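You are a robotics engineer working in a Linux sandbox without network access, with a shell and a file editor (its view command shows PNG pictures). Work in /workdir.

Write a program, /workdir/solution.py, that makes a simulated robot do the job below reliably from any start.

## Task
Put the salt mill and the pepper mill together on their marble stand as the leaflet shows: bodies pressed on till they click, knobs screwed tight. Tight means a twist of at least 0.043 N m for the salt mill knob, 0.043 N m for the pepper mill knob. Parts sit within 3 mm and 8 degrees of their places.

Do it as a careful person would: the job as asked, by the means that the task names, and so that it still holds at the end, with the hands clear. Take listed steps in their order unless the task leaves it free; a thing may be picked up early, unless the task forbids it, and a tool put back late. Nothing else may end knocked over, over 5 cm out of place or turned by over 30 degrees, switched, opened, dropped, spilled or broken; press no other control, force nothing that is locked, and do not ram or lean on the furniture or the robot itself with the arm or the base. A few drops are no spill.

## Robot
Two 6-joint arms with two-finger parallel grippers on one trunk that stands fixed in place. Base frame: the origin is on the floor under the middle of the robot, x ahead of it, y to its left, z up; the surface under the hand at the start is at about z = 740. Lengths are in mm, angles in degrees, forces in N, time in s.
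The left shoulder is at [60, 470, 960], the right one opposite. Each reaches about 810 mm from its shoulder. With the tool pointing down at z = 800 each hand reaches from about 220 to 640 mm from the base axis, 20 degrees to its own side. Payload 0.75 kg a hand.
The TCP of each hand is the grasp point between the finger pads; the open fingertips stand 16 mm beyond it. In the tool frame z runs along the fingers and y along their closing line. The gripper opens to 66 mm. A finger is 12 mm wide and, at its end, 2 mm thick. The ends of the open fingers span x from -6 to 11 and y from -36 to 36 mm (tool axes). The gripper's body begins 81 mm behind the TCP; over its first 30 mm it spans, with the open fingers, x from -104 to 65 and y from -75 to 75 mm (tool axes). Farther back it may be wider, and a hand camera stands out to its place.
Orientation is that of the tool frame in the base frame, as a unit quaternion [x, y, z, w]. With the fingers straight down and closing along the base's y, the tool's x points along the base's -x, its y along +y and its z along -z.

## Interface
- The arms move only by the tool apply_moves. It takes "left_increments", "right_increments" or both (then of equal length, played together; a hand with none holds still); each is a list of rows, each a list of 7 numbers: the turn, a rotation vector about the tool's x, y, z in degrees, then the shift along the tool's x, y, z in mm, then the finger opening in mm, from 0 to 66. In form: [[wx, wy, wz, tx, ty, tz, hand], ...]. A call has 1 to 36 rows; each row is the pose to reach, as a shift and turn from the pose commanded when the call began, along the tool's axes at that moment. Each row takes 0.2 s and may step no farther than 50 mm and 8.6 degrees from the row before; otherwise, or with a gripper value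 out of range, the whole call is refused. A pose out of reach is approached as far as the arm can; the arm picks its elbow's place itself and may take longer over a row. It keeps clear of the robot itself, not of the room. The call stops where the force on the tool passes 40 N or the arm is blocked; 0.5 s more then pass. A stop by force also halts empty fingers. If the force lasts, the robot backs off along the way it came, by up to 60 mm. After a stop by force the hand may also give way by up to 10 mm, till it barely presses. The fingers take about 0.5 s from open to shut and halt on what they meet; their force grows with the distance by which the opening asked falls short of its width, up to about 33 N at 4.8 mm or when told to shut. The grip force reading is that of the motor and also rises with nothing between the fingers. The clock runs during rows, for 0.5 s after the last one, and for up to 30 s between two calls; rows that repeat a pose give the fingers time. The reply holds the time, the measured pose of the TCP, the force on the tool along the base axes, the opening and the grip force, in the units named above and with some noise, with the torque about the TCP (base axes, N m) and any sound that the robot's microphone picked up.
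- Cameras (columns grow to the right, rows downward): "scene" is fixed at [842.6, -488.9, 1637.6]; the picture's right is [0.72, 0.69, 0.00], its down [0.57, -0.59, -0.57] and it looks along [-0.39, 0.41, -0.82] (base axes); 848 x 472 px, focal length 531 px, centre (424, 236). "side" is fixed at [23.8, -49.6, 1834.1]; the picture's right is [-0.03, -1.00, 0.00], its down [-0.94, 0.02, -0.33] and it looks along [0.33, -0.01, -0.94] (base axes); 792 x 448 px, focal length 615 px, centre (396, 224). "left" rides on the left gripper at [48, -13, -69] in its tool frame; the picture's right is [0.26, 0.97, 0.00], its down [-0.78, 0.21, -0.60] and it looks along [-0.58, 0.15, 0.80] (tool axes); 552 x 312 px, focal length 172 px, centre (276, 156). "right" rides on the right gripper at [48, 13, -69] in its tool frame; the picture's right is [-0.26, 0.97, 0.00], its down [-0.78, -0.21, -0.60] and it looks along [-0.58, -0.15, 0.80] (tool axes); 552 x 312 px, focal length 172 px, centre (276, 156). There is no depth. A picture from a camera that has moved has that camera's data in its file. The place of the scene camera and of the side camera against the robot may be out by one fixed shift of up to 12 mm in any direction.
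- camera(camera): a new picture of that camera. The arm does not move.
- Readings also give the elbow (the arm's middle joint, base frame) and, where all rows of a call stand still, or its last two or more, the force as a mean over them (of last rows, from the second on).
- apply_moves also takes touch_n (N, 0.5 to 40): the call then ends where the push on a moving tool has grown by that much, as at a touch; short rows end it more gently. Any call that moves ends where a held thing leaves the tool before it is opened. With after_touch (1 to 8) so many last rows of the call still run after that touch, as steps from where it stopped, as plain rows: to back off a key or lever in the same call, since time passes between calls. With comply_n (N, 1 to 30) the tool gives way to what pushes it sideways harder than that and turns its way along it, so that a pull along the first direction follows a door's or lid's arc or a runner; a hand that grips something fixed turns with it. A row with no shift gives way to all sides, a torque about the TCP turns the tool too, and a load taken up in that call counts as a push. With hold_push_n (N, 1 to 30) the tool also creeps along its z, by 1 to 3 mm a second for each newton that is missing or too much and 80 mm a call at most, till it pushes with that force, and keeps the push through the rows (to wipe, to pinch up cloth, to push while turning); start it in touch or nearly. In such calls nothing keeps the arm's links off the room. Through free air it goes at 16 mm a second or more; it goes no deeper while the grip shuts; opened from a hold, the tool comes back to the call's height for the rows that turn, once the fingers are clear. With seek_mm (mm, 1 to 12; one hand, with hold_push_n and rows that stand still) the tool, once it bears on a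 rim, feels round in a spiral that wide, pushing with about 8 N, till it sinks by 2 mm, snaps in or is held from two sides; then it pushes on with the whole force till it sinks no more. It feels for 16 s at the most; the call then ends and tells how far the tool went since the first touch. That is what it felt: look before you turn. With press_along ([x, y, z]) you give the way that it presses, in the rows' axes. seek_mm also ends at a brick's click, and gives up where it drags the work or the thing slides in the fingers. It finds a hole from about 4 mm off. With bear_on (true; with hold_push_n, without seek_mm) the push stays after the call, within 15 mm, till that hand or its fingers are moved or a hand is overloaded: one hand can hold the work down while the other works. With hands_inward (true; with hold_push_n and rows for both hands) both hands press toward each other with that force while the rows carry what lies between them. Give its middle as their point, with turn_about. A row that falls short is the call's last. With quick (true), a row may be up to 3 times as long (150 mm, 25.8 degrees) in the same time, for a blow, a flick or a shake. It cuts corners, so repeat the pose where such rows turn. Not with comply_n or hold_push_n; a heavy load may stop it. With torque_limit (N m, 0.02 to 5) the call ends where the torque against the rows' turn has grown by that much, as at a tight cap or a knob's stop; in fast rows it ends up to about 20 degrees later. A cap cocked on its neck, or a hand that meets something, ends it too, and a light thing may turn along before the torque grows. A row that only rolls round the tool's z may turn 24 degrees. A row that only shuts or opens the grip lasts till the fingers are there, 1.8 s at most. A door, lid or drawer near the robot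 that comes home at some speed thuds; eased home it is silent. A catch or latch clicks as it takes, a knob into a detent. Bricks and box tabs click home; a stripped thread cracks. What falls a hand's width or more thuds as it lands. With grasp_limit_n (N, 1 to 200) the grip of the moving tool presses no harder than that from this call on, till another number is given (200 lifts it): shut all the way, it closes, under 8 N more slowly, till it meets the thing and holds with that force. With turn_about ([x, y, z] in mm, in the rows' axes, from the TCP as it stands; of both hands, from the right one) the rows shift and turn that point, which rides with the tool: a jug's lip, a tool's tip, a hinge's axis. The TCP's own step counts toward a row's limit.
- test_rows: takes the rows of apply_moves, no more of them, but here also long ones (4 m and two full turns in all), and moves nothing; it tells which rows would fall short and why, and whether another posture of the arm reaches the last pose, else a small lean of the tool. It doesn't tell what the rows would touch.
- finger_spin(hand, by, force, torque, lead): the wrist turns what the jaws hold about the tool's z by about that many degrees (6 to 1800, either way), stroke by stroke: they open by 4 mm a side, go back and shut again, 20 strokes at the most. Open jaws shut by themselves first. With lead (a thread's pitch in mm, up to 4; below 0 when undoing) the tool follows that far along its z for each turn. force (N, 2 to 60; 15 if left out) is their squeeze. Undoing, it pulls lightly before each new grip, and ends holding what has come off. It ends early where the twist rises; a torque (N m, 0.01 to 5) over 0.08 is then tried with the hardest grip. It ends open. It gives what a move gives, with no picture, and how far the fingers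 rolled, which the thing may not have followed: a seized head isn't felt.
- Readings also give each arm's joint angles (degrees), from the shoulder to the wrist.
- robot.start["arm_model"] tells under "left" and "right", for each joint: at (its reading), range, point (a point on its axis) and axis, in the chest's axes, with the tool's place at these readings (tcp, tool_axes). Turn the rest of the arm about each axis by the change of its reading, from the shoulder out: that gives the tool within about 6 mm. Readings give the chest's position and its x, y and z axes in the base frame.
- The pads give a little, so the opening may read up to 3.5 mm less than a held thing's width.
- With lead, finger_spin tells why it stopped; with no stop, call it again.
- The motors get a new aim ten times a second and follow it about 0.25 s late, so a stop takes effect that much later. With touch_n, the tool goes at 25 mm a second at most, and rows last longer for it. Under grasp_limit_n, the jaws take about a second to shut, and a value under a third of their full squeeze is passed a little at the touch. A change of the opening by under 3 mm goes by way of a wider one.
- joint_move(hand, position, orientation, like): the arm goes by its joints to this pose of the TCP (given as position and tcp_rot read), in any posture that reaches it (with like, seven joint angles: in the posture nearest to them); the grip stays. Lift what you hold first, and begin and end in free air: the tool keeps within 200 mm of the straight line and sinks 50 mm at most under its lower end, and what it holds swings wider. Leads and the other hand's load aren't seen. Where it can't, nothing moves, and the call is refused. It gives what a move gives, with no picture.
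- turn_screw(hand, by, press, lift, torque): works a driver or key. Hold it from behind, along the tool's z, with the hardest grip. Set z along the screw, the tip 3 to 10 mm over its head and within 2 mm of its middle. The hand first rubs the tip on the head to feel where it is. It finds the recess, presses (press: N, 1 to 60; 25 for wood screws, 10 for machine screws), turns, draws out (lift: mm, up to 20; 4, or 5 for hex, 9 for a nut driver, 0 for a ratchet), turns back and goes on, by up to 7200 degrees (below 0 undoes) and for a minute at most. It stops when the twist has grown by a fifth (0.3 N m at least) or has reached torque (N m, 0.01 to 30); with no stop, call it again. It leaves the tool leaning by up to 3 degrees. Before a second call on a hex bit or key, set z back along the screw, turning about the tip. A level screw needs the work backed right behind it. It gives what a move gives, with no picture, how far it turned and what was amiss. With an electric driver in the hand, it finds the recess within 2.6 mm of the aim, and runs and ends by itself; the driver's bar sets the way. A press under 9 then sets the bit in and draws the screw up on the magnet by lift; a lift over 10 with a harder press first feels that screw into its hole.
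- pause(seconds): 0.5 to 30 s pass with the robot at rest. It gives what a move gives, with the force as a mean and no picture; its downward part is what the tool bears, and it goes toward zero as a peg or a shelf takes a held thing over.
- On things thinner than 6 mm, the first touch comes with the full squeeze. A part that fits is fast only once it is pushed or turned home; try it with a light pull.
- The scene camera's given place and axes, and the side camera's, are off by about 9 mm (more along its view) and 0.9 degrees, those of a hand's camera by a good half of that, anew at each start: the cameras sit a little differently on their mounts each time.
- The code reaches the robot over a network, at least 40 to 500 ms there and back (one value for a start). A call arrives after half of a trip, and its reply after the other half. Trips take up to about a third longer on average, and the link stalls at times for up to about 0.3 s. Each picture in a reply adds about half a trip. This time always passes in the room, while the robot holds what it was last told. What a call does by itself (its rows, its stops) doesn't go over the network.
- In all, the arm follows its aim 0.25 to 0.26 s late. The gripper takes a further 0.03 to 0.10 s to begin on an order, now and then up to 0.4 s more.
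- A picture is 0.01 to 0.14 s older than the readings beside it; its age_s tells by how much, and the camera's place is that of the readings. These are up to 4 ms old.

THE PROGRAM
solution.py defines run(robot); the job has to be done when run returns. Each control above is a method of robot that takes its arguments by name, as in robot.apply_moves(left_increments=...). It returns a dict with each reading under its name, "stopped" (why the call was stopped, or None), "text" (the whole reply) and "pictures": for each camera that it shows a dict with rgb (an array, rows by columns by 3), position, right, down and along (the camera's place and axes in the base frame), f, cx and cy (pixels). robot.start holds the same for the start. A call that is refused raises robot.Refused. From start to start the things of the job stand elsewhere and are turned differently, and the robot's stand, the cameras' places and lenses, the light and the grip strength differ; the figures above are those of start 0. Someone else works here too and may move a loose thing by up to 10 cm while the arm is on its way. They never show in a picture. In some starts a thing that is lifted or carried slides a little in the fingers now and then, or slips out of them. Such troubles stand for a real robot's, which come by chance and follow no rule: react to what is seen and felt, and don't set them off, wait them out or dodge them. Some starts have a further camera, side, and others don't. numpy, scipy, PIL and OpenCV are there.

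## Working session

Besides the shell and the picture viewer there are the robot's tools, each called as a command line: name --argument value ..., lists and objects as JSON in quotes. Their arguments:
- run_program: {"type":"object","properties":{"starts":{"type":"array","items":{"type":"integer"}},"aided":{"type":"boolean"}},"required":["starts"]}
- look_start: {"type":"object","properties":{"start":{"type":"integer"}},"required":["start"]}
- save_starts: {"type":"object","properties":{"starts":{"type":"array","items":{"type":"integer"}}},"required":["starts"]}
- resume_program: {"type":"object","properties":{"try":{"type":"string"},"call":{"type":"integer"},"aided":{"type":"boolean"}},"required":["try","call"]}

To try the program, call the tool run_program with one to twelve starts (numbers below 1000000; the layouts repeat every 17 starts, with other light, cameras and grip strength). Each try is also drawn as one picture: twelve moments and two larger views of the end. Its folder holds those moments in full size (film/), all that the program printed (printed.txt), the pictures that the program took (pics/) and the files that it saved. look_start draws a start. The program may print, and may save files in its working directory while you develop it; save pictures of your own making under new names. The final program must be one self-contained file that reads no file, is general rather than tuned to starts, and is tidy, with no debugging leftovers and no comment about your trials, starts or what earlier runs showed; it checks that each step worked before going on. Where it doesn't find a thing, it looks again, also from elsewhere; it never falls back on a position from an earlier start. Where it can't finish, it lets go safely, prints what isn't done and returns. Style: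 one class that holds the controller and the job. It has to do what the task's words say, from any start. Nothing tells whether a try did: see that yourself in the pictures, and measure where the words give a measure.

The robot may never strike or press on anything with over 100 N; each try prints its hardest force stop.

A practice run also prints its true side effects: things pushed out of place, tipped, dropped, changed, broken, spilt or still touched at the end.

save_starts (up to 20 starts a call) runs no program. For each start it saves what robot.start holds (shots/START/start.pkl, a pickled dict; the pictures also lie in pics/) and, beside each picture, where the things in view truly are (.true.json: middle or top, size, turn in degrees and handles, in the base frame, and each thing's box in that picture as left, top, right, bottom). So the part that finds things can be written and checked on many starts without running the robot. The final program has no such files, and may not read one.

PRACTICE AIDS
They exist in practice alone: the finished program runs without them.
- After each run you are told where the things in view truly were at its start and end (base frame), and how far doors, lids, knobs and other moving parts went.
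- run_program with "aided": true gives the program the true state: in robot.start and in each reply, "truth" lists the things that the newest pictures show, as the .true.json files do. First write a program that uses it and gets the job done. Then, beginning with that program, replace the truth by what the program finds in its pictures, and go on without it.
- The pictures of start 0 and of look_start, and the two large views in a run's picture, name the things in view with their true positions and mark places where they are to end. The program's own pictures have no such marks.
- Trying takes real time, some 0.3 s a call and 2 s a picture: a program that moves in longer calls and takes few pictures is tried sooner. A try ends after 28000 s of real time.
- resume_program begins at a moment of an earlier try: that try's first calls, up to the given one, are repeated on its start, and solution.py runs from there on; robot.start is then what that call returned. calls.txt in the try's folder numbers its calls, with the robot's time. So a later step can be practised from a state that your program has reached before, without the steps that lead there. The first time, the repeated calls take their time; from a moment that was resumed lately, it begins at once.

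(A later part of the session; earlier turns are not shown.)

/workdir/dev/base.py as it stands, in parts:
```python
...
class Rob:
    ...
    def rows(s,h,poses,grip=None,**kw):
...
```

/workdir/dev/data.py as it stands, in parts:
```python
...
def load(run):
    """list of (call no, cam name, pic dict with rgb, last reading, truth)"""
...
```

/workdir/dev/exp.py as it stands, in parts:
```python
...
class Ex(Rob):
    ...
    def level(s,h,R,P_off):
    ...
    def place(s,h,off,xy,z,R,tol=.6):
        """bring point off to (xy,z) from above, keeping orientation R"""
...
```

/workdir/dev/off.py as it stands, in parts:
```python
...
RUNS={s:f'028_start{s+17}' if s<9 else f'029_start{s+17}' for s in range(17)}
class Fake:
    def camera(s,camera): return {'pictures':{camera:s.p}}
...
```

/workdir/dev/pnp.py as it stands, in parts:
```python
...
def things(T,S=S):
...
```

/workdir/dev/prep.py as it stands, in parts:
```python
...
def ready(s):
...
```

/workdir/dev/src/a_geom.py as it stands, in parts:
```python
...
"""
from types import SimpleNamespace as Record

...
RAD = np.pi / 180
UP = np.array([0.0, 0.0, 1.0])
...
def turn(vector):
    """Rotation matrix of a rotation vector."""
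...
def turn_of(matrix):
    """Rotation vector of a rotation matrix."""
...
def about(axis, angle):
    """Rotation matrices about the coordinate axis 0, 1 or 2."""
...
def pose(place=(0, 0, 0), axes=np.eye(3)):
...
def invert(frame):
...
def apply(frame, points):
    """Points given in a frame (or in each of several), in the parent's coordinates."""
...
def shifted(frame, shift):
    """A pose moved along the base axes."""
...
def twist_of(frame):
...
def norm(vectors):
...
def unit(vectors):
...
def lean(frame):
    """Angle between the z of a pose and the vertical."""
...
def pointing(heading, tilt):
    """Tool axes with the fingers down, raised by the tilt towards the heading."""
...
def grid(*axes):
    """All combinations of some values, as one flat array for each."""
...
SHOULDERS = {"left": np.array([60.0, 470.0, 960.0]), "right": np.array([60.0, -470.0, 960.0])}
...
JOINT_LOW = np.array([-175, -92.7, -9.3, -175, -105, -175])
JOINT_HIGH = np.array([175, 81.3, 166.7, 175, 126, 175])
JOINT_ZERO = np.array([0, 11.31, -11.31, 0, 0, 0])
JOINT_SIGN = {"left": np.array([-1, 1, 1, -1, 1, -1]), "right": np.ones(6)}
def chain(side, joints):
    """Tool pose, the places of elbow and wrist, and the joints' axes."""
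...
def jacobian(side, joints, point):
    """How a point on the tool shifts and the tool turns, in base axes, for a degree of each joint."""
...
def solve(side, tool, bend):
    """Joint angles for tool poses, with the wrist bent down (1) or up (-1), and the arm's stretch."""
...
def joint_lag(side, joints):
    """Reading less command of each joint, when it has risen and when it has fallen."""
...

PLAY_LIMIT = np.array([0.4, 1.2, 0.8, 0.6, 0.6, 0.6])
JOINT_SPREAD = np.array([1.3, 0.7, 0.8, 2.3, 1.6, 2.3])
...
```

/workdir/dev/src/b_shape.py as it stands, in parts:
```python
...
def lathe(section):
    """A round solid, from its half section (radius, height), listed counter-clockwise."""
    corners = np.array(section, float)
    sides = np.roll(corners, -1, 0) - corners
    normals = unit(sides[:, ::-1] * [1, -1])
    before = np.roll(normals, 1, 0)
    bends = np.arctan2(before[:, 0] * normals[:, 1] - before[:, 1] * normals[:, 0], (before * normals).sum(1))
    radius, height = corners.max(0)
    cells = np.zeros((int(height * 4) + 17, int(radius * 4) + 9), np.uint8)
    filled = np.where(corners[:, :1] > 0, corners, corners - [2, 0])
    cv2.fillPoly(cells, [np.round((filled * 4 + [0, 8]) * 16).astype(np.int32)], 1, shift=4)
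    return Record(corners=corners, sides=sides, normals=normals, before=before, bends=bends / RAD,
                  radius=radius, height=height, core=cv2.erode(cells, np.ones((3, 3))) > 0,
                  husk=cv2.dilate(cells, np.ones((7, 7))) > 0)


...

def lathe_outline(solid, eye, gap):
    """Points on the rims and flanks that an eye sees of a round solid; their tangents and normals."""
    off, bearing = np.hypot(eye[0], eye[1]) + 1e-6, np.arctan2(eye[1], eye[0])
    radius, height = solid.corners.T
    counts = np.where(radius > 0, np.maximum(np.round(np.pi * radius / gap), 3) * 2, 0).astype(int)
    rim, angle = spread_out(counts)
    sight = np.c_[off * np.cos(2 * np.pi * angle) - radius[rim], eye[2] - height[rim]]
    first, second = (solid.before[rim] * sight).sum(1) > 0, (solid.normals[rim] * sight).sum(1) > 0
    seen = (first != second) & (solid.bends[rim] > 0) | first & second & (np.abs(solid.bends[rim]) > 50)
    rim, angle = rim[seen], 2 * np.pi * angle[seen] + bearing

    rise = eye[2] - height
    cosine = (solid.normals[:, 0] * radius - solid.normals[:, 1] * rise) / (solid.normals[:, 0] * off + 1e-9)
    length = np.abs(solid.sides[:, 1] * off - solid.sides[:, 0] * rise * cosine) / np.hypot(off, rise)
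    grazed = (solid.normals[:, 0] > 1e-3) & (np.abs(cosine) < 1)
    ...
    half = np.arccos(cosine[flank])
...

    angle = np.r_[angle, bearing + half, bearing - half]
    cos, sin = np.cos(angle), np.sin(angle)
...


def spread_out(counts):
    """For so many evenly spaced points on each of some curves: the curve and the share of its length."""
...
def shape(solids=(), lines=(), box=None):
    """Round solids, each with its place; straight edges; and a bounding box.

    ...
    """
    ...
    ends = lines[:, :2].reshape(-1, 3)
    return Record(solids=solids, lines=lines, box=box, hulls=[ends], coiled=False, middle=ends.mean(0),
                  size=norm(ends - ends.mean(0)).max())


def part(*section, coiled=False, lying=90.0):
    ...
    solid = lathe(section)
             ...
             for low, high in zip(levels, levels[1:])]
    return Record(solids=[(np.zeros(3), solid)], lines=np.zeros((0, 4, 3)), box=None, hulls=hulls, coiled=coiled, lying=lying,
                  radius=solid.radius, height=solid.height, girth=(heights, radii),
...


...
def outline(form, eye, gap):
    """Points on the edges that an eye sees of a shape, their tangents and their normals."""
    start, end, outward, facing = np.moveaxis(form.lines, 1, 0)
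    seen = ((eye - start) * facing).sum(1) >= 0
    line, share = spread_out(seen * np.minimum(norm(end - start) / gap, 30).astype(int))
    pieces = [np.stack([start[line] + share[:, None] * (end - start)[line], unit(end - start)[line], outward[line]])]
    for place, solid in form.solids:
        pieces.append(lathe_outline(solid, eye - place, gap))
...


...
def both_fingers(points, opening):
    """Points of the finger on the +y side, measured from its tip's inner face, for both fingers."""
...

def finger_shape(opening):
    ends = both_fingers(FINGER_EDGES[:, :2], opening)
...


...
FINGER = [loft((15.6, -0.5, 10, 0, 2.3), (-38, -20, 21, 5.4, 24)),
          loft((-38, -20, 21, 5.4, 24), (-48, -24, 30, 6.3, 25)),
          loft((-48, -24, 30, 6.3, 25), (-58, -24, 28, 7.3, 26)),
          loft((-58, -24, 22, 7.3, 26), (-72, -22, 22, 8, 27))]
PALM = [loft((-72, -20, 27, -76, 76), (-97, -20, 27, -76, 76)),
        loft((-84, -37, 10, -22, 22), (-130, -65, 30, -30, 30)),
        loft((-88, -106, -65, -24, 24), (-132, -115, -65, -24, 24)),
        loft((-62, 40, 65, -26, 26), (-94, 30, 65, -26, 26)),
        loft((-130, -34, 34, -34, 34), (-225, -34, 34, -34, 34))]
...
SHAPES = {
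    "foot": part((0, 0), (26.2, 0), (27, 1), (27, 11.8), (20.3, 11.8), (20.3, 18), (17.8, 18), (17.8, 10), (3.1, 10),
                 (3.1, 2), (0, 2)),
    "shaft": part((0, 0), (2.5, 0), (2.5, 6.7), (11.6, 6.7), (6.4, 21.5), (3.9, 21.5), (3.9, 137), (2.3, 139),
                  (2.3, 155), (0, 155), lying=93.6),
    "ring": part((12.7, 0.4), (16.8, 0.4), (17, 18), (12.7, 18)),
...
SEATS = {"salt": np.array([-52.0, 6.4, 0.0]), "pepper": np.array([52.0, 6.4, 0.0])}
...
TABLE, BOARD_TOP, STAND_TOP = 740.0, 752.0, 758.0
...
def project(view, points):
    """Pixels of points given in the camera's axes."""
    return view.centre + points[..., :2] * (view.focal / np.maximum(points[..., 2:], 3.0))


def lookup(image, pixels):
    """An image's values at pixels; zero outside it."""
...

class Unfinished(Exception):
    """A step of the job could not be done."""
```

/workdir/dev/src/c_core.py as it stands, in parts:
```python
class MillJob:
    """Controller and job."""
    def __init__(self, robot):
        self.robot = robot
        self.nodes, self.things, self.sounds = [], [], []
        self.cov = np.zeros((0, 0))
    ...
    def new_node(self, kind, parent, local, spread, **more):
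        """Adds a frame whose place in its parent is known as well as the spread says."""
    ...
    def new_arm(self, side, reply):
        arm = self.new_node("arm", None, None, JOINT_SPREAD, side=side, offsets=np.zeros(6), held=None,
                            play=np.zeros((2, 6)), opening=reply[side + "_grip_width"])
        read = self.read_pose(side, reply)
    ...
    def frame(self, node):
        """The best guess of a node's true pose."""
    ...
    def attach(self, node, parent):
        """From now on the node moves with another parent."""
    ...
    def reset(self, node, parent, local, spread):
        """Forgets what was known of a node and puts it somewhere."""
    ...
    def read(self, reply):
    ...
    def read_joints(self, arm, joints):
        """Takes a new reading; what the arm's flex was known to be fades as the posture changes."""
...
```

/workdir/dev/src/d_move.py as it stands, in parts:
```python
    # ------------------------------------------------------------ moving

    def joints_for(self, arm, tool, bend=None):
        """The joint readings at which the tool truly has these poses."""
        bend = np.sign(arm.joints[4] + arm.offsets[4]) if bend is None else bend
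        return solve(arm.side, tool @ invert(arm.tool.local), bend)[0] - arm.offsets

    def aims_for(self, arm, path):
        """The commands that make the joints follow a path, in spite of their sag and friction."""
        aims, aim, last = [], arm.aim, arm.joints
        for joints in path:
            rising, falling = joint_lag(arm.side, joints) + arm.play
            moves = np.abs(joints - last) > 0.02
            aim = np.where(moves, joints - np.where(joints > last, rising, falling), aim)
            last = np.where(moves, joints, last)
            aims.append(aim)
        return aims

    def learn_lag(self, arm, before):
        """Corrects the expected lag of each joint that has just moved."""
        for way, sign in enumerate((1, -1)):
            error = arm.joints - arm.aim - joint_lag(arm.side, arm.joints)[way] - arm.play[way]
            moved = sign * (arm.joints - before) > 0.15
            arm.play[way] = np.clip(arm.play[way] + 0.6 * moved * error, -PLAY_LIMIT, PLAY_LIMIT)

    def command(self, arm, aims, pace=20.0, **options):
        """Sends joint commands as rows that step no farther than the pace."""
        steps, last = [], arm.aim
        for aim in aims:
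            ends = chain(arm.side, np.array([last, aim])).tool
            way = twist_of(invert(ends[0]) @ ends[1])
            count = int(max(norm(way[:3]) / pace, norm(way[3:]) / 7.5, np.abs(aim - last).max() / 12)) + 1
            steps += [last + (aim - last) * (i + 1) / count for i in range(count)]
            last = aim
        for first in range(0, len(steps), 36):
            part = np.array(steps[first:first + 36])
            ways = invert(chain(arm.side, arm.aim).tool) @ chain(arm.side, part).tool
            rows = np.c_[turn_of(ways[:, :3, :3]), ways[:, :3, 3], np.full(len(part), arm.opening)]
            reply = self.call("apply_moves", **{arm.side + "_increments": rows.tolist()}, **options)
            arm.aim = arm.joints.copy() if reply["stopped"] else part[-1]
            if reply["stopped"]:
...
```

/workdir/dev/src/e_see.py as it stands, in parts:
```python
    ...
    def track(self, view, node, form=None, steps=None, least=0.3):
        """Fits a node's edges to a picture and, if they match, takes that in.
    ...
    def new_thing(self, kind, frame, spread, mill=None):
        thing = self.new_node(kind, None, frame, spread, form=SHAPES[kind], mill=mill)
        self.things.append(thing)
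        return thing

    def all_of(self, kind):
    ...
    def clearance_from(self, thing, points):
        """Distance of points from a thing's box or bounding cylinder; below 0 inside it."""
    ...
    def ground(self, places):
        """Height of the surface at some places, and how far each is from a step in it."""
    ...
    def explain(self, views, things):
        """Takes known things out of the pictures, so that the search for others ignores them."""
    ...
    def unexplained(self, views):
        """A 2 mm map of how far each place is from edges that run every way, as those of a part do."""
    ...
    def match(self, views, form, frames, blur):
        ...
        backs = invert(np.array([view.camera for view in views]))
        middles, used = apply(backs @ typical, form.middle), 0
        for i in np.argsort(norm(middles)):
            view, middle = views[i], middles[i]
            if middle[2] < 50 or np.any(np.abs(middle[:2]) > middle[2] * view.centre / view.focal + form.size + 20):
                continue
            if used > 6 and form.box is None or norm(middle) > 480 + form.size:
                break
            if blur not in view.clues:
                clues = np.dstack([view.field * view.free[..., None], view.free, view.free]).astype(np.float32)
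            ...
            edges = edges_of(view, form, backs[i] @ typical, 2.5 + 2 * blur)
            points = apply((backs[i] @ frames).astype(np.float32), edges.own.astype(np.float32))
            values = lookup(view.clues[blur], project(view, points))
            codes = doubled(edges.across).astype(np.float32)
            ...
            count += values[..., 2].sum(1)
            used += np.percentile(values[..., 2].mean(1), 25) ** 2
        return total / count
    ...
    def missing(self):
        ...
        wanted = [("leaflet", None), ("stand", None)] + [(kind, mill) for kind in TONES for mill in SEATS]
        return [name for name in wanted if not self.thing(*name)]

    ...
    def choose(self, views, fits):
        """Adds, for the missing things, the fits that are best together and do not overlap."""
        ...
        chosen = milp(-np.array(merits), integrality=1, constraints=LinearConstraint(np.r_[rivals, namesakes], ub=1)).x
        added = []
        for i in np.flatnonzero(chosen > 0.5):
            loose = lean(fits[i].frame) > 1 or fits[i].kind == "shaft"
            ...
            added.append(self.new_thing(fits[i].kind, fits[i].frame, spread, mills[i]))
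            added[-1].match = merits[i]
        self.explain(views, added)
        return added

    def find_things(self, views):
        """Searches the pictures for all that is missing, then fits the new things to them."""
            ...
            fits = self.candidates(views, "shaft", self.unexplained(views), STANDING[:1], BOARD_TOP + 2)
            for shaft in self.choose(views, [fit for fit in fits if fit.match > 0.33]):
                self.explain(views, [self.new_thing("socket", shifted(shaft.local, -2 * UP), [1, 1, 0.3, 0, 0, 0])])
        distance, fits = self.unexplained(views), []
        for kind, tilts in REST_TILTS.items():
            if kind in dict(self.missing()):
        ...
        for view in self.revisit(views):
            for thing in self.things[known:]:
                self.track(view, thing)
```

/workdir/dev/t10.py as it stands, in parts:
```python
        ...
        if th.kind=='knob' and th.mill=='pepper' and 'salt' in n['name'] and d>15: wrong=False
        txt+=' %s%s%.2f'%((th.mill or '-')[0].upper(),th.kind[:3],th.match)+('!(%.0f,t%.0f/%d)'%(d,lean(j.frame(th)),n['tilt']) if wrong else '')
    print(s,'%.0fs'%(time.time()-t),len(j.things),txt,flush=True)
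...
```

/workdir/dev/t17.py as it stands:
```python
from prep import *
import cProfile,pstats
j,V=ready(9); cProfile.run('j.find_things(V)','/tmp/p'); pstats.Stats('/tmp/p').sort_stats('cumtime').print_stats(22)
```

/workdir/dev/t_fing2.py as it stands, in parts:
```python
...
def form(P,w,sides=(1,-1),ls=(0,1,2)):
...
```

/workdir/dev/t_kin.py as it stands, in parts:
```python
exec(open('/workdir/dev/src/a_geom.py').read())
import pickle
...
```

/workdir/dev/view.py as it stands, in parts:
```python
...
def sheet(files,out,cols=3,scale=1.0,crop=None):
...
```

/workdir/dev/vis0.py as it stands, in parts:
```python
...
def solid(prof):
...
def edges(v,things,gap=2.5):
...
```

```bash
cd /workdir/dev; python - <<'E'
p='src/b_shape.py'; s=open(p).read()
s=s.replace("husk=cv2.dilate(cells, np.ones((7, 7))) > 0)","husk=cv2.dilate(cells, np.ones((7, 7))) > 0, outlines={})")
s=s.replace('''def lathe_outline(solid, eye, gap):
    """Points on the rims and flanks that an eye sees of a round solid; their tangents and normals."""
    off, bearing = np.hypot(eye[0], eye[1]) + 1e-6, np.arctan2(eye[1], eye[0])
    radius''','''def lathe_outline(solid, eye, gap):
    """Points on the rims and flanks that an eye sees of a round solid; their tangents and normals."""
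    off = math.hypot(eye[0], eye[1])
    key = (round(math.atan2(off, eye[2]) / RAD / 3), round(8 * math.log(math.hypot(off, eye[2]))), round(4 * math.log(gap)))
    if key not in solid.outlines:
        rounded = about(1, 3 * key[0] + 0.01)[:, 2] * math.exp(key[1] / 8)
        solid.outlines[key] = trace_outline(solid, rounded, math.exp(key[2] / 4))
    return solid.outlines[key] @ about(2, math.atan2(eye[1], eye[0]) / RAD).T


def trace_outline(solid, eye, gap):
    """The same for an eye in the plane of x and z."""
    off = abs(eye[0])
    radius''')
s=s.replace("rim, angle = rim[seen], 2 * np.pi * angle[seen] + bearing","rim, angle = rim[seen], 2 * np.pi * angle[seen]").replace("np.r_[angle, bearing + half, bearing - half]","np.r_[angle, half, -half]")
s=s.replace('''    start, end, outward, facing = np.moveaxis(form.lines, 1, 0)
    seen = ((eye - start) * facing).sum(1) >= 0
    line, share = spread_out(seen * np.minimum(norm(end - start) / gap, 30).astype(int))
    pieces = [np.stack([start[line] + share[:, None] * (end - start)[line], unit(end - start)[line], outward[line]])]
''','''    pieces = []
    if len(form.lines):
        start, end, outward, facing = np.moveaxis(form.lines, 1, 0)
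        seen, way = ((eye - start) * facing).sum(1) >= 0, end - start
        line, share = spread_out(seen * np.minimum(norm(way) / gap, 30).astype(int))
        pieces.append(np.stack([start[line] + share[:, None] * way[line], unit(way)[line], outward[line]]))
''')
s=s.replace('''    return view.centre + points[..., :2] * (view.focal / np.maximum(points[..., 2:], 3.0))''','''    scale = view.focal / np.maximum(points[..., 2], 3.0)
    return np.stack([view.centre[0] + points[..., 0] * scale, view.centre[1] + points[..., 1] * scale], -1)''')
open(p,'w').write(s)
p='src/a_geom.py'; s=open(p).read()
s=s.replace("from types","import math\nfrom types")
open(p,'w').write(s)
p='src/e_see.py'; s=open(p).read()
s=s.replace("used += np.percentile(values[..., 2].mean(1), 25) ** 2","used += values[..., 2].mean() ** 3")
s=s.replace('''        middles, used = apply(backs @ typical, form.middle), 0
        for i in np.argsort(norm(middles)):
            view, middle = views[i], middles[i]
            if middle[2] < 50 or np.any(np.abs(middle[:2]) > middle[2] * view.centre / view.focal + form.size + 20):
                continue
            if used > 6 and form.box is None or norm(middle) > 480 + form.size:
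                break
''','''        middles, used = apply(backs @ typical, form.middle), 0
        limits = middles[:, 2:] * views[0].centre / views[0].focal + form.size + 20
        facing = (middles[:, 2] > 50) & (np.abs(middles[:, :2]) < limits).all(1) & (norm(middles) < 480 + form.size)
        for i in np.flatnonzero(facing)[np.argsort(norm(middles[facing]))]:
            view = views[i]
            if used > 5 and form.box is None:
                break
''')
s=s.replace('''            points = apply((backs[i] @ frames).astype(np.float32), edges.own.astype(np.float32))
''','''            rows = (backs[i, :3] @ frames).astype(np.float32).reshape(-1, 4)
            points = (rows[:, :3] @ edges.own.T.astype(np.float32) + rows[:, 3:]).reshape(len(frames), 3, -1)
''').replace("values = lookup(view.clues[blur], project(view, points))","values = lookup(view.clues[blur], project(view, points.swapaxes(1, 2)))")
open(p,'w').write(s)
E
python t17.py | cut -c1-130 | grep -v '^$' | head -18; cat > t18.py <<'E'
from prep import *
ims=[]
for s in (9,13):
    j,V=ready(s); j.find_things(V); 
    for v in V: v.free=cv2.erode(np.isinf(v.cover).astype(np.uint8),np.ones((3,3)),borderValue=0)
    j.explain(V,[t for t in j.things if t.kind in('stand','leaflet','shaft','socket')]); D=j.unexplained(V); ims.append(cv2.cvtColor(np.clip(255-D[::-1,::-1]*25,0,255).astype(np.uint8),cv2.COLOR_GRAY2BGR))
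sheet(ims,'/workdir/v/a.png',1,1.5)
E
python t18.py
```

```text
Wed Dec 23 21:51:45 2026    /tmp/p
         11323687 function calls (11285817 primitive calls) in 56.679 seconds
   Ordered by: cumulative time
   List reduced from 385 to 22 due to restriction <22>
   ncalls  tottime  percall  cumtime  percall filename:lineno(function)
        9    1.424    0.158   47.058    5.229 mill:975(candidates)
     5437    7.001    0.001   43.681    0.008 mill:941(match)
    47936    2.693    0.000   16.919    0.000 mill:420(edges_of)
    68130    0.323    0.000   11.088    0.000 mill:413(lookup)
      278    0.092    0.000   10.633    0.038 mill:966(polish)
    68130   10.527    0.000   10.527    0.000 {remap}
    47936    0.712    0.000    7.506    0.000 mill:295(outline)
   202850    4.336    0.000    7.015    0.000 mill:407(project)
    47507    0.962    0.000    6.644    0.000 mill:212(lathe_outline)
     5589    1.442    0.000    4.550    0.001 mill:222(trace_outline)
   368616    3.795    0.000    3.795    0.000 {method 'reduce' of 'numpy.ufunc' objects}
      400    0.291    0.001    3.359    0.008 mill:777(track)
   269550    0.241    0.000    3.190    0.000 {method 'sum' of 'numpy.ndarray' objects}
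```

```bash
cd /workdir/dev; python - <<'E'
p='src/a_geom.py'; s=open(p).read()
s=s.replace("import math\n","import functools\nimport math\n")
s=s.replace('''PLAY_LIMIT =''','''def strain(joints, stretch):
    """How awkward a posture is; infinite if the arm cannot work in it."""
    room, pitch = np.minimum(joints - JOINT_LOW, JOINT_HIGH - joints).min(-1), joints[..., 4]
    cost = (np.maximum(stretch - 540, 0) / 40) ** 3 + (np.maximum(35 - np.abs(pitch), 0) / 12) ** 2
    cost += (np.maximum(18 - room, 0) / 10) ** 2 + 0.7 * (pitch < 0) + (joints[..., 3] / 110) ** 2
    return np.where((room > 3) & (stretch < 601) & (np.abs(pitch) > 12), cost, np.inf)


JOINT_SETS = np.stack(grid(*[(0, 1)] * 6), 1)[1:]
REVERSAL_SPREAD = np.array([0.05, 0.2, 0.15, 0.08, 0.08, 0.1])
PLAY_LIMIT =''')
open(p,'w').write(s)

p='src/b_shape.py'; s=open(p).read()
s=s.replace('''    return Record(solids=[(np.zeros(3), solid)],''','''    skin = [circle[::2] * radii[i] + UP * heights[i] for i in np.linspace(2, len(radii) - 1, 2 + len(radii) // 20, dtype=int)]
    return Record(skin=np.concatenate(skin), solids=[(np.zeros(3), solid)],''')
s=s.replace('''def finger_shape(''','''@functools.cache
def hand_skin(opening):
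    """Points all over the gripper, and how much room each needs."""
    points = []
    for corners in [finger for piece in FINGER for finger in both_fingers(piece, opening)] + PALM:
        box, gap = corners.reshape(2, 2, 2, 3), 6 - 0.11 * corners[:, 2].mean()
        shares = np.array(grid(*(np.linspace(0, 1, int(norm(np.diff(box, axis=i)).max() / gap) + 2) for i in range(3))))
        shares = shares[:, (shares % 1 == 0).any(0)]
        points.append(np.einsum("in,jn,kn,ijkd->nd", *np.stack([1 - shares, shares], 1), box))
    points = np.concatenate(points)
    return points, np.clip(0.09 * (5 - points[:, 2]), 0, 10)


def finger_shape(''')
a=s.index('class Unfinished')
s=s[:a]+'''# The leaflet's steps. Each part is gripped at "hold" above its bottom, where it is "width" across. Its bottom meets
# the mill at "mouth" above the stand and ends at "rest"; the fingers let it go "drop" above that.
PARTS = {
    "foot": Record(hold=13, width=53.1, mouth=5, rest=0, drop=2.8),
    "shaft": Record(hold=80, width=5.0, mouth=10, rest=2, drop=1),
    "ring": Record(hold=11, width=32.9, mouth=157, rest=10, drop=17),
    "spring": Record(hold=13, width=11.9, mouth=157, rest=23, drop=14),
    "body": Record(hold=88, width=49.0, mouth=157, rest=12, drop=0),
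    "bush": Record(hold=14, width=36.7, mouth=157, rest=105, drop=3.5),
    "top": Record(hold=18, width=50.6, mouth=157, rest=113, drop=0.5),
    "knob": Record(hold=11, width=16.0, mouth=157, rest=152, drop=0.5),
}
PINCH = pose([3, 0, 9])
STANDOFF, HOVER, LINK_RADIUS, ABOVE_ALL = 90, 30, 48, 930
# Places from which the left hand overlooks its side of the table: x, y, heading and tilt.
OUTLOOKS = np.array([(270, 440, 0, -20), (340, 470, 30, -15), (440, 450, -10, -15), (500, 400, -35, -5),
                     (490, 190, -15, 0), (420, 70, -45, 5), (300, 20, -60, -10), (290, 100, -40, -10),
                     (370, 160, 15, -10), (260, 200, -5, -25), (340, 300, -65, -15)])


def opening_for(kind):
    return min(66, max(round(PARTS[kind].width + 15), 30))


def grasps(height, heading, tilt):
    """Tool poses, in a round part's axes, that pinch it at a height."""
    return pose(UP * height, pointing(heading, tilt)) @ invert(PINCH)


def backed(tool, distance):
    """A tool pose drawn back along the fingers."""
    return tool @ pose(-UP * distance)


def squared(frame):
    """The pose of a round part, turned about its axis so that its y is level."""
    return frame @ pose(axes=about(2, np.arctan2(frame[2, 1], frame[2, 0]) / RAD * (lean(frame) > 4)))

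'''
open(p,'w').write(s)

for p in ('src/e_see.py',):
    s=open(p).read(); s=s.replace('Unfinished','RuntimeError')
    s=s.replace('''        thing = self.new_node(kind, None, frame, spread, form=SHAPES[kind], mill=mill)
        self.things.append(thing)
        return thing
''','''        """Adds a thing, or puts back one that was lost, with all that stands on it."""
        thing = next((lost for lost in self.lost if (lost.kind, lost.mill) == (kind, mill)), None)
        if thing:
            self.reset(thing, None, frame, spread)
        else:
            thing = self.new_node(kind, None, frame, spread, form=SHAPES[kind], mill=mill)
        thing.fitted = False
        self.things += [thing] + [other for other in self.lost if other.parent is thing]
        self.lost = [other for other in self.lost if other is not thing and other.parent is not thing]
        return thing

    def lose(self, thing):
        """Notes that a thing is no longer where it was."""
        self.attach(thing, None)
        self.lost += [other for other in self.things if other is thing or other.parent is thing]
        self.things = [other for other in self.things if other is not thing and other.parent is not thing]
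''')
    s=s.replace("added[-1].match = merits[i]","added[-1].merit = merits[i]")
    s=s.replace('''        self.explain(views, added)
        return added''','''        self.explain(views, self.things[known:])
        return added''').replace("        added = []\n        for i in np.flatnonzero","        added, known = [], len(self.things)\n        for i in np.flatnonzero")
    s=s.replace('''        return [name for name in wanted if not self.thing(*name)]''','''        riding = [(thing.kind, thing.mill) for thing in self.lost if thing.parent]
        return [name for name in wanted if not self.thing(*name) and name not in riding]''')
    s=s.replace('''            for shaft in self.choose(views, [fit for fit in fits if fit.match > 0.33]):
                self.explain(views, [self.new_thing("socket", shifted(shaft.local, -2 * UP), [1, 1, 0.3, 0, 0, 0])])''','''            for shaft in self.choose(views, [fit for fit in fits if fit.match > 0.33]):
                if not self.thing("socket", shaft.mill):
                    socket = self.new_thing("socket", shifted(shaft.local, -2 * UP), [1, 1, 0.3, 0, 0, 0], shaft.mill)
                    self.explain(views, [socket])''')
    s=s.replace('''            for thing in self.things[known:]:
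                self.track(view, thing)
''','''            for thing in self.things[known:]:
                if thing.kind != "socket" and not thing.parent:
                    self.track(view, thing)
        return [thing for thing in self.things[known:] if thing.kind in PARTS and not thing.parent]
''')
    open(p,'w').write(s)

p='src/c_core.py'; s=open(p).read()
s=s.replace("self.nodes, self.things, self.sounds = [], [], []","self.nodes, self.things, self.lost, self.sounds = [], [], [], []\n        self.floor = ABOVE_ALL")
s=s.replace("play=np.zeros((2, 6)), opening","play=np.zeros((2, 6)), way=np.zeros(6), way_out=None, opening")
open(p,'w').write(s)

open('src/d_move.py','w').write('''
    # ------------------------------------------------------------ moving

    def joints_for(self, arm, tools, bend=None):
        """The joint readings at which the tool truly has these poses, and how awkward each posture is."""
        bend = np.sign(arm.joints[4] + arm.offsets[4]) if bend is None else bend
        joints, stretch = solve(arm.side, tools @ invert(arm.tool.local), bend)
        return joints - arm.offsets, strain(joints - arm.offsets, stretch)

    def aims_for(self, arm, path):
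        """The commands that make the joints follow a path, in spite of their sag and friction."""
        aims, aim, last = [], arm.aim, arm.joints
        for joints in path:
            rising, falling = joint_lag(arm.side, joints) + arm.play
            moves = np.abs(joints - last) > 0.01
            aim = np.where(moves, joints - np.where(joints > last, rising, falling), aim)
            arm.way = np.where(moves, np.sign(joints - last), arm.way)
            last = np.where(moves, joints, last)
            aims.append(aim)
        return aims

    def learn_lag(self, arm, before):
        """Corrects the expected lag of each joint that has just moved freely."""
        for way, sign in enumerate((1, -1)):
            error = arm.joints - arm.aim - joint_lag(arm.side, arm.joints)[way] - arm.play[way]
            moved = (arm.way == sign) & (sign * (arm.joints - before) > 0.04)
            arm.play[way] = np.clip(arm.play[way] + 0.7 * moved * error, -PLAY_LIMIT, PLAY_LIMIT)

    def call(self, arm, name, **arguments):
        """Moves an arm and notes what is heard; fails if the arm is stopped or loses what it holds."""
        reply = self.read(getattr(self.robot, name)(**arguments))
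        self.sounds += [sound for sound in str(reply.get("heard")).replace(",", " ").split() if sound in ("snap", "pop")]
        if reply["stopped"]:
            arm.aim = arm.joints.copy()
        for hand in self.arms:
            if hand.held and hand.width < 0.8 * PARTS[hand.held.kind].width - 1.5:
                part, hand.held = hand.held, None
                self.lose(part)
                raise RuntimeError(f"the {part.kind} slipped out of the fingers")
        if reply["stopped"]:
            raise RuntimeError(reply["stopped"])

    def command(self, arm, aims, pace=20.0, **options):
        """Sends joint commands as rows that step no farther than the pace."""
        steps, last = [], arm.aim
        for aim in aims:
            ends = chain(arm.side, np.array([last, aim])).tool
            way = twist_of(invert(ends[0]) @ ends[1])
            count = int(max(norm(way[:3]) / pace, norm(way[3:]) / 7.5, np.abs(aim - last).max() / 12)) + 1
            steps += [last + (aim - last) * (i + 1) / count for i in range(count)]
            last = aim
        for first in range(0, len(steps), 36):
            some = np.array(steps[first:first + 36])
            ways = invert(chain(arm.side, arm.aim).tool) @ chain(arm.side, some).tool
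            rows = np.c_[turn_of(ways[:, :3, :3]), ways[:, :3, 3], np.full(len(some), arm.opening)]
            arm.aim = some[-1]
            self.call(arm, "apply_moves", **{arm.side + "_increments": rows.tolist()}, **options)

    def glide(self, arm, *goals, pace=20.0, free=True):
        """Takes the tool through some poses in straight lines."""
        frames, last = [], self.frame(arm.tool)
        for goal in goals:
            way, angle = goal[:3, 3] - last[:3, 3], turn_of(goal[:3, :3] @ last[:3, :3].T)
            count = int(max(norm(way) / (0.9 * pace), norm(angle) / 6)) + 1
            shares = np.arange(1, count + 1)[:, None] / count
            frames += list(pose(last[:3, 3] + shares * way, turn(shares * angle) @ last[:3, :3]))
            last = goal
        path = np.r_[[arm.joints], self.joints_for(arm, np.array(frames))[0]]
        if np.abs(np.diff(path, axis=0)).max() > 45:
            raise RuntimeError("the wrist cannot follow a straight line here")
        self.command(arm, self.aims_for(arm, path[1:]), pace)
        if free:
            self.learn_lag(arm, path[max(len(path) - 4, 0)])

    def nudge(self, arm, frame, goal, scales, free=True):
        """Brings a frame that rides with the tool to a near goal, by the joints that will do it most exactly.

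        The scales are the errors that count alike: sideways, in height, in lean and in spin.
        """
        weights = 1 / np.repeat(scales, [2, 1, 2, 1])
        wanted = weights * np.r_[goal[:3, 3] - frame[:3, 3], turn_of(goal[:3, :3] @ frame[:3, :3].T)]
        rates = weights[:, None] * jacobian(arm.side, arm.joints + arm.offsets, frame[:3, 3])
        used = rates * JOINT_SETS[:, None]
        steps = np.linalg.solve(used.swapaxes(1, 2) @ used + 0.05 * np.eye(6), (wanted @ used)[..., None])[..., 0]
        errors = JOINT_SETS * (np.where(steps * arm.way > 0, 0.3, 1) * REVERSAL_SPREAD + 0.05 * np.abs(steps))
        step = steps[(norm(steps @ rates.T - wanted) ** 2 + norm(errors * norm(rates.T)) ** 2).argmin()]
        before = arm.joints
        self.command(arm, self.aims_for(arm, [before + step]), 8.0)
        if free:
            self.learn_lag(arm, before)

    def swing(self, arm, joints, splits=2):
        """Goes through free air to another posture, each joint turning evenly."""
        before, rest = arm.joints, arm.aim
        arm.aim = self.aims_for(arm, [joints])[0]
        tool = chain(arm.side, arm.aim).tool
        like = np.insert((arm.aim - JOINT_ZERO) * JOINT_SIGN[arm.side], 2, 0.0)
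        try:
            self.call(arm, "joint_move", hand=arm.side, position=tool[:3, 3].tolist(), like=like.tolist(),
                      orientation=Rotation.from_matrix(tool[:3, :3]).as_quat().tolist())
            self.learn_lag(arm, before)
        except self.robot.Refused as refusal:
            arm.aim = rest
            if not splits:
                raise RuntimeError(str(refusal)) from None
            halfway = before + np.outer([0.5, 0.35, 0.65], joints - before)
            self.swing(arm, halfway[np.minimum(np.abs(halfway[:, 4]), 15).argmax()], splits - 1)
            self.swing(arm, joints, splits - 1)

    def grip(self, arm, opening, force=None):
        """Sets the fingers, with the arm at rest."""
        arm.opening = float(opening)
        self.command(arm, [arm.aim], **({"grasp_limit_n": force} if force else {}))

''')

open('src/f_plan.py','w').write('''
    # ------------------------------------------------------------ planning

    def other(self, arm):
        return self.arms[arm is self.arms[0]]

    def skin(self, arm, joints, opening, load=None):
        """Points on the hand and its load, then along the forearm, and the room that each needs."""
        points, room = hand_skin(2 * round(opening / 2))
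        if load:
            points = np.r_[points, apply(load.local, load.form.skin)]
            room = np.r_[room, np.zeros(len(load.form.skin))]
        links = chain(arm.side, joints + arm.offsets)
        shares = np.linspace(0, 1, 11)[:, None]
        forearm = links.wrist[:, None] + shares * (links.elbow - links.wrist)[:, None]
        points = np.concatenate([apply(links.tool @ arm.tool.local, points), forearm], 1)
        return points, np.r_[room, np.full(len(shares), LINK_RADIUS)]

    def gap_to_arm(self, points, room, arm, postures):
        """How near some sets of points come to an arm in any of some postures."""
        theirs, needed = self.skin(arm, np.array(postures), arm.opening, arm.held)
        gaps = np.full(points.shape[:2], 99.0)
        for part, radius in ((needed < LINK_RADIUS, 5), (needed == LINK_RADIUS, LINK_RADIUS)):
            cloud = theirs[:, part].reshape(-1, 3)
            near = ((points > cloud.min(0) - 130) & (points < cloud.max(0) + 130)).all(2)
            distance = cKDTree(cloud).query(points[near], distance_upper_bound=radius + 80)[0]
            gaps[near] = np.minimum(gaps[near], distance - radius)
        return (gaps - room).min(1)

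    def gaps(self, arm, joints, opening, load=None, ignore=(), others=None):
        """How near the arm comes, in each posture, to the table, the robot and each thing."""
        points, room = self.skin(arm, joints, opening, load)
        other = self.other(arm)
        trunk = np.maximum(points[..., 0] - 180, points[..., 2] - 845)
        pedestal = np.maximum(norm(points[..., :2] - SHOULDERS[arm.side][:2]) - 100, points[..., 2] - 1010)
        gaps = [(points[..., 2] - self.floor - room).min(1),
                (np.minimum(trunk, pedestal) - room)[:, room < LINK_RADIUS].min(1),
                self.gap_to_arm(points, room, other, [other.joints] if others is None else others)]
        low = points[..., 2] - room < ABOVE_ALL + 110
        index, near, needed = np.nonzero(low)[0], points[low], np.broadcast_to(room, low.shape)[low]
        for thing in self.things:
            if not any(thing is skipped for skipped in (arm.held, *ignore)):
                corners = apply(self.frame(thing), thing.form.bounds)
                close = np.ones(len(near), bool)
                for axis in range(3):
                    close &= np.abs(near[:, axis] - corners[:, axis].mean()) < np.ptp(corners[:, axis]) / 2 + 30 + needed
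                gaps.append(np.full(len(joints), 99.0))
                np.minimum.at(gaps[-1], index[close], self.clearance_from(thing, near[close]) - needed[close])
        return np.minimum(np.stack(gaps, 1), 30)

    def rate(self, arm, paths, bends, opening, wanted=8.0, **options):
        """The joints along each of some paths of the tool, and what each path costs in strain and risk."""
        joints, strains = self.joints_for(arm, paths, bends[:, None])
        cost = strains.max(1)
        cost[np.abs(np.diff(joints, axis=1)).max((1, 2), initial=0) > 50] = np.inf
        for step in range(paths.shape[1]):
            able = np.flatnonzero(np.isfinite(cost))
            if len(able):
                gaps = self.gaps(arm, joints[able, step], opening, **options)
                risk = (np.maximum(1 - gaps / wanted, 0) ** 2).sum(1)
                cost[able] += np.where(gaps.min(1) > wanted / 2 - 4.5, 4 * risk / paths.shape[1] ** 0.5, np.inf)
        return joints, cost

    def routes(self, arm, goal):
        """Ways to a posture, as lists of postures: the direct one, raised ones, and then random ones."""
        start, lift = arm.joints, np.array([0, -1, 0, 0, 0, 0])
        yield [goal]
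        for height in (6, 12, 20, 30):
            yield [(start + goal) / 2 + 1.5 * height * lift, goal]
            yield [start + height * lift, goal]
            yield [goal + height * lift, goal]
            yield [start + height * lift, goal + height * lift, goal]
        for _ in range(40):
            ends = np.array([start, goal]) + self.random.uniform(5, 50, (2, 1)) * [0, -1, 0.6, 0, 0, 0]
            yield [*(ends + self.random.normal(0, [10, 0, 12, 10, 12, 10], (2, 6))), goal]

    def travel(self, arm, goal):
        """Goes to a posture by a way that keeps clear of everything."""
        best = (-np.inf, None)
        ends = self.gaps(arm, np.array([arm.joints, goal]), arm.opening, arm.held).min(1)
        for stops in self.routes(arm, goal):
            stops = np.clip(stops, JOINT_LOW + 3, JOINT_HIGH - 3)
            stops[:-1, 4] = np.copysign(np.maximum(np.abs(stops[:-1, 4]), 15), stops[:-1, 4])
            corners = np.r_[[arm.joints], stops]
            path = np.concatenate([np.linspace(a, b, int(norm((b - a) / [1.5, 1.5, 2, 5, 5, 8])) + 2)
                                   for a, b in zip(corners, corners[1:])])
            places = chain(arm.side, path).tool[:, :3, 3]
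            needed = (ends[:, None] + 0.3 * norm(places - places[[0, -1], None])).min(0).clip(max=28)
            spare = (self.gaps(arm, path, arm.opening, arm.held).min(1) - needed).min()
            if spare > best[0]:
                best = (spare, stops)
            if spare > -3:
                break
        if best[0] < -18:
            raise RuntimeError(f"the {arm.side} arm has no free way")
        for joints in best[1]:
            self.swing(arm, joints)

    def plan_picks(self, arm, kind, frame, ignore=()):
        """Rates the ways to take a part that lies at a pose: for each, the grasp, its tilt, joints and cost."""
        heading, tilt, bend = grid(np.arange(0, 360, 15), GRASP_TILTS, (1, -1))
        holds = grasps(PARTS[kind].hold, heading, tilt)
        tools = squared(frame) @ holds
        paths = np.stack([backed(tools, STANDOFF), backed(tools, STANDOFF / 2), backed(tools, 15), tools,
                          shifted(tools, UP * self.lift_for(frame))], 1)
        joints, cost = self.rate(arm, paths, bend, opening_for(kind), ignore=ignore)
        cost += (np.minimum(np.abs(tilt - 25), np.abs(tilt + 25) + 15) / 30) ** 2 + 8 * tools[:, 2, 1] ** 2
        return Record(arm=arm, tools=tools, tilt=tilt, joints=joints[:, 0], cost=cost)

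    def lift_for(self, frame):
        """How far to raise a part that lies at a pose, so that it comes free."""
        on_mill = any(thing.kind == "shaft" and thing.fitted and norm((self.frame(thing) - frame)[:2, 3]) < 12
                      for thing in self.things)
        return max(60, (STAND_TOP + PARTS["top"].mouth + HOVER - frame[2, 3]) * on_mill)

    def plan_puts(self, arm, part, holds, place, entry):
        """Rates the ways to bring a part, held in some ways, upright from the entry height down to a place."""
        heading, which, bend = grid(np.arange(0, 360, 10), np.arange(len(holds)), (1, -1))
        tools = pose(place, about(2, heading)) @ holds[which]
        rise = entry + HOVER - place[2]
        paths = np.stack([shifted(tools, UP * height) for height in np.linspace(rise, 0, int(rise / 40) + 2)]
                         + [shifted(backed(tools, way), UP * 4) for way in (30, 70)], 1)
        joints, cost = self.rate(arm, paths, bend, opening_for(part.kind), ignore=[part])
        return Record(which=which, joints=joints, cost=cost)

    def plan_transfer(self, part, frame, place, entry):
        """The best grasp with which one arm can take a part from a pose to a place, or None."""
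        best, ignore = Record(cost=np.inf), [part] * (norm(self.frame(part)[:3, 3] - frame[:3, 3]) > 1)
        for arm in self.arms:
            picks = self.plan_picks(arm, part.kind, frame, ignore)
            tilts = np.unique(picks.tilt[np.isfinite(picks.cost)])
            if len(tilts):
                puts = self.plan_puts(arm, part, grasps(PARTS[part.kind].hold, 0, tilts), place, entry)
                for which, tilt in enumerate(tilts):
                    costs = np.where(picks.tilt == tilt, picks.cost, np.inf) + 1.5 * puts.cost[puts.which == which].min()
                    i = costs.argmin()
                    if costs[i] < best.cost:
                        best = Record(arm=arm, tool=picks.tools[i], joints=picks.joints[i], cost=costs[i])
        return best if np.isfinite(best.cost) else None

    def plan_relay(self, part, place, entry):
        """A free spot to stand a part on, and a grasp that gets it there, from where it can go on to a place."""
        spots = np.stack(grid(np.arange(300.0, 520, 20), np.arange(-400, 401, 20)), 1)
        height, margin = self.ground(spots)
        spots = np.c_[spots, height]
        room = np.min([self.clearance_from(thing, spots + 10 * UP) for thing in self.things
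                       if thing is not part and thing.kind != "board"], 0)
        merit = np.minimum(room, 90) - 0.1 * np.abs(spots[:, 1]) - 0.1 * np.abs(spots[:, 0] - 380)
        merit[(room < part.form.radius + 25) | (margin < part.form.radius + 3)] = -np.inf
        for _ in range(8):
            spot = spots[merit.argmax()]
            if np.isfinite(merit.max()) and self.plan_transfer(part, pose(spot), place, entry):
                plan = self.plan_transfer(part, self.frame(part), spot, spot[2])
                if plan:
                    return plan, spot
            merit[norm(spots - spot) < 70] = -np.inf
        raise RuntimeError(f"there is no way to bring the {part.kind} to its place")

    def plan_view(self, arm, point, distance, slant, apart_from=None, others=None):
        """A posture in which an arm's camera has a clear sight of a point, at about a slant from the vertical."""
        heading, tilt, bend = grid(np.arange(0, 360, 15), np.arange(-75, 76, 15), (1, -1))
        tools = backed(pose(point, pointing(heading, tilt)), distance)
        joints, cost = self.rate(arm, tools[:, None], bend, 66, 25.0, others=others)
        eyes = apply(tools, arm.camera.local[:3, 3])
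        sights = unit(eyes - point)
        rays = point + sights[:, None] * np.arange(36, distance + 50, 8)[:, None]
        other = self.other(arm)
        hidden = [self.gap_to_arm(rays, 0, other, [other.joints] if others is None else others)]
        hidden += [self.clearance_from(thing, rays).min(1) for thing in self.things
                   if thing.form.box is None and thing.kind != "shaft" and norm((self.frame(thing)[:3, 3] - point)[:2]) > 30]
        cost += np.clip(12 - np.min(hidden, 0), 0, 15) / 3 + ((np.arccos(sights[:, 2]) / RAD - slant) / 22) ** 2
        if apart_from is not None:
            cost += 3 * (unit(sights[:, :2]) @ unit((apart_from - point)[:2])) ** 2
        return joints[cost.argmin(), 0] if np.isfinite(cost.min()) else None

    def plan_screwing(self, axis):
        """Which hand holds a mill's top and how, and over which poses the other can turn its knob."""
        best = Record(cost=np.inf)
        for holder in self.arms:
            turner = self.other(holder)
            heading, tilt, bend = grid(np.arange(0, 360, 5), (-90, -80, 60, 70, 80, 90), (1, -1))
            tools = pose(axis + UP * PARTS["top"].rest) @ grasps(PARTS["top"].hold - 1, heading, tilt)
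            paths = np.stack([backed(tools, way) for way in (70, 35, 0)], 1)
            holds, hold_cost = self.rate(holder, paths, bend, 66, others=[self.parked(turner)])
            tilt, bend, heading = grid(np.arange(-60, 76, 7.5), (1, -1), np.arange(180, -180, -7.5))
            turns = pose(axis + UP * KNOB_TIGHT) @ grasps(PARTS["knob"].hold + 1, heading, tilt)
            paths = np.stack([backed(turns, 50), turns], 1)
            joints, free_cost = self.rate(turner, paths, bend, opening_for("knob"), others=[self.parked(holder)])
            able = np.flatnonzero(np.isfinite(free_cost))
            points, room = self.skin(turner, joints[able, 1], opening_for("knob"))
            for _ in range(8):
                i, cost = hold_cost.argmin(), free_cost.copy()
                if not np.isfinite(hold_cost[i]) or not len(able):
                    break
                gaps = self.gap_to_arm(points, room, holder, [holds[i, 2]])
                cost[able] += np.where(gaps > 3, np.maximum(1 - gaps / 15, 0) ** 2, np.inf)
                runs = np.arange(len(cost)).reshape(-1, 48)
                for steps in range(3, 19):
                    run = np.lib.stride_tricks.sliding_window_view(np.c_[runs, runs[:, :steps]], steps + 1, 1).reshape(-1, steps + 1)
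                    total = hold_cost[i] + cost[run].max(1) + 50 / steps
                    total[np.abs(np.diff(joints[run, 1], axis=1)).max((1, 2)) > 20] = np.inf
                    if total.min() < best.cost:
                        stroke = run[total.argmin()]
                        best = Record(cost=total.min(), holder=holder, hold=tools[i], hold_joints=holds[i, 0],
                                      turner=turner, turns=turns[stroke], turn_joints=joints[stroke[0], 0])
                hold_cost[norm(turn_of(tools[:, :3, :3] @ tools[i, :3, :3].T)) < 14] = np.inf
        if not np.isfinite(best.cost):
            raise RuntimeError("the hands cannot reach top and knob together")
        return best

    def parked(self, arm):
        """The posture in which an arm is out of the way."""
        return self.joints_for(arm, pose(SHOULDERS[arm.side] + [210, 0, 80], pointing(0, 0)), 1)[0]
''')
p='src/b_shape.py'; s=open(p).read()
s=s.replace("PINCH = pose([3, 0, 9])","PINCH = pose([3, 0, 9])\nGRASP_TILTS = np.array([-55, -45, -35, -25, -10, 0, 15, 25, 30, 35, 40, 45, 50, 55, 65, 75])\nKNOB_TIGHT = 147")
s=s.replace("return Record(skin=np.concatenate(skin),","bounds = np.stack(grid([-solid.radius, solid.radius], [-solid.radius, solid.radius], [0, solid.height]), 1)\n    return Record(skin=np.concatenate(skin), bounds=bounds,")
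s=s.replace("return Record(solids=solids, lines=lines, box=box,","return Record(bounds=None if box is None else np.stack(grid(*box.T), 1), solids=solids, lines=lines, box=box,")
open(p,'w').write(s)
E
cat > t19.py <<'E'
from prep import *
def scene(s):
    r=Fake(); D=load(RUNS[0]); r.start=dict(D[0][3]); r.start['pictures']={c:p for i,c,p,l,T in D if i==0}
    j=MillJob(r); j.floor=TABLE
    for k,m,f in pickle.load(open(f'/tmp/lay{s}.pkl','rb'))['things']: j.new_thing(k,f,[1]*6,m)
    for a in j.arms: j.read_joints(a,j.parked(a))
    return j
def dry(j,show=print):
    st=j.thing('stand'); out=''
    for k,P in PARTS.items():
        for m in SEATS:
            t=j.thing(k,m); ax=apply(j.frame(st),SEATS[m]); place=ax+UP*(P.rest+P.drop)
            pl=j.plan_transfer(t,j.frame(t),place,ax[2]+P.mouth)
            if not pl:
                try: pl,spot=j.plan_relay(t,place,ax[2]+P.mouth); out+=' RELAY'
                except RuntimeError: out+=' FAIL'
            if pl: out+=' %s%s:%s%d/%.0f'%(m[0].upper(),k[:2],pl.arm.side[0],np.degrees(np.arccos(-(invert(j.frame(t))@pl.tool)[2,2]))+.5,pl.cost)
            t.local=pose(ax+UP*P.rest); t.fitted=True
            if k=='knob':
                try: b=j.plan_screwing(ax); out+=' [turn %s t%d %d° hold t%d c%.0f]'%(b.turner.side[0],180.5-lean(b.turns[0]),7.5*(len(b.turns)-1),180.5-lean(b.hold),b.cost)
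                except RuntimeError: out+=' SCREWFAIL'
    return out
if __name__=='__main__':
  for s in map(int,sys.argv[1:]):
    t=time.time(); o=dry(scene(s)); print(s,'%.0fs'%(time.time()-t),o,flush=True)
E
sed -i 's/th.match)/th.merit)/' t10.py
(python t10.py 3 4 6 7 > /tmp/o1 2>&1; python t19.py 0 3 8 >>/tmp/o1 2>&1) & (python t10.py 10 11 15 > /tmp/o2 2>&1;  python t19.py 5 14 15 >>/tmp/o2 2>&1); wait; cat /tmp/o1 /tmp/o2 | cut -c1-300
```

```text
3 44s 22  -sta0.36 Psha0.36 Ssha0.22 Pfoo0.53 Sfoo0.35 Ptop0.58 Stop0.14 Sbus0.34 Pbus0.28 Pbod0.53 Sbod0.16 Pkno0.32 Skno0.19 Prin0.45 Srin0.35 Sspr0.19 Pspr0.13
4 48s 22  -sta0.38 Psha0.35 Ssha0.28 Pfoo0.48 Sfoo0.38 Ptop0.54 Stop0.21 Pbus0.33 Sbus0.25 Pbod0.53 Sbod0.38 Pkno0.33 Skno0.21 Prin0.43 Srin0.43 Sspr0.26 Pspr0.24
6 36s 22  -sta0.39 Ssha0.28 Psha0.31 Sfoo0.41 Pfoo0.30 Ptop0.53 Stop0.26 Sbus0.41 Pbus0.31 Pbod0.49 Sbod0.36 Skno0.37 Pkno0.30 Srin0.50 Prin0.46 Pspr0.27 Sspr0.18
7 41s 22  -sta0.42 Psha0.39 Ssha0.26 Sfoo0.49 Pfoo0.36 Ptop0.42 Stop0.26 Sbus0.41 Pbus0.33 Pbod0.54 Sbod0.45 Pkno0.34 Skno0.33 Prin0.43 Srin0.40 Sspr0.23 Pspr0.28
Traceback (most recent call last):
  File "/workdir/dev/t19.py", line 25, in <module>
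    t=time.time(); o=dry(scene(s)); print(s,'%.0fs'%(time.time()-t),o,flush=True)
                     ~~~^^^^^^^^^^
  File "/workdir/dev/t19.py", line 13, in dry
    pl=j.plan_transfer(t,j.frame(t),place,ax[2]+P.mouth)
  File "mill", line 1356, in plan_transfer
TypeError: can't multiply sequence by non-int of type 'numpy.bool'
10 48s 22  -sta0.37 Psha0.28 Ssha0.30 Pfoo0.47 Sfoo0.39 Ptop0.52 Stop0.26 Sbus0.28!(209,t0/0) Pbus0.23 Pbod0.50 Sbod0.37 Pkno0.35 Skno0.35 Prin0.36 Srin0.32!(118,t89/0) Sspr0.25 Pspr0.08
11 49s 22  -sta0.46 Ssha0.26 Psha0.37 Pfoo0.57 Sfoo0.41 Stop0.44 Ptop0.44 Pbus0.40 Sbus0.32 Pbod0.59 Sbod0.50 Skno0.38 Pkno0.35 Srin0.43 Prin0.39 Sspr0.29 Pspr0.25
15 27s 22  -sta0.37 Psha0.30 Ssha0.23 Pfoo0.54 Sfoo0.26 Ptop0.54 Stop0.23 Sbus0.36 Pbus0.17 Pbod0.43 Sbod0.13 Pkno0.35 Skno0.19 Srin0.41 Prin0.45 Pspr0.26 Sspr0.24
Traceback (most recent call last):
  File "/workdir/dev/t19.py", line 25, in <module>
    t=time.time(); o=dry(scene(s)); print(s,'%.0fs'%(time.time()-t),o,flush=True)
                     ~~~^^^^^^^^^^
  File "/workdir/dev/t19.py", line 13, in dry
    pl=j.plan_transfer(t,j.frame(t),place,ax[2]+P.mouth)
  File "mill", line 1356, in plan_transfer
TypeError: can't multiply sequence by non-int of type 'numpy.bool'
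```

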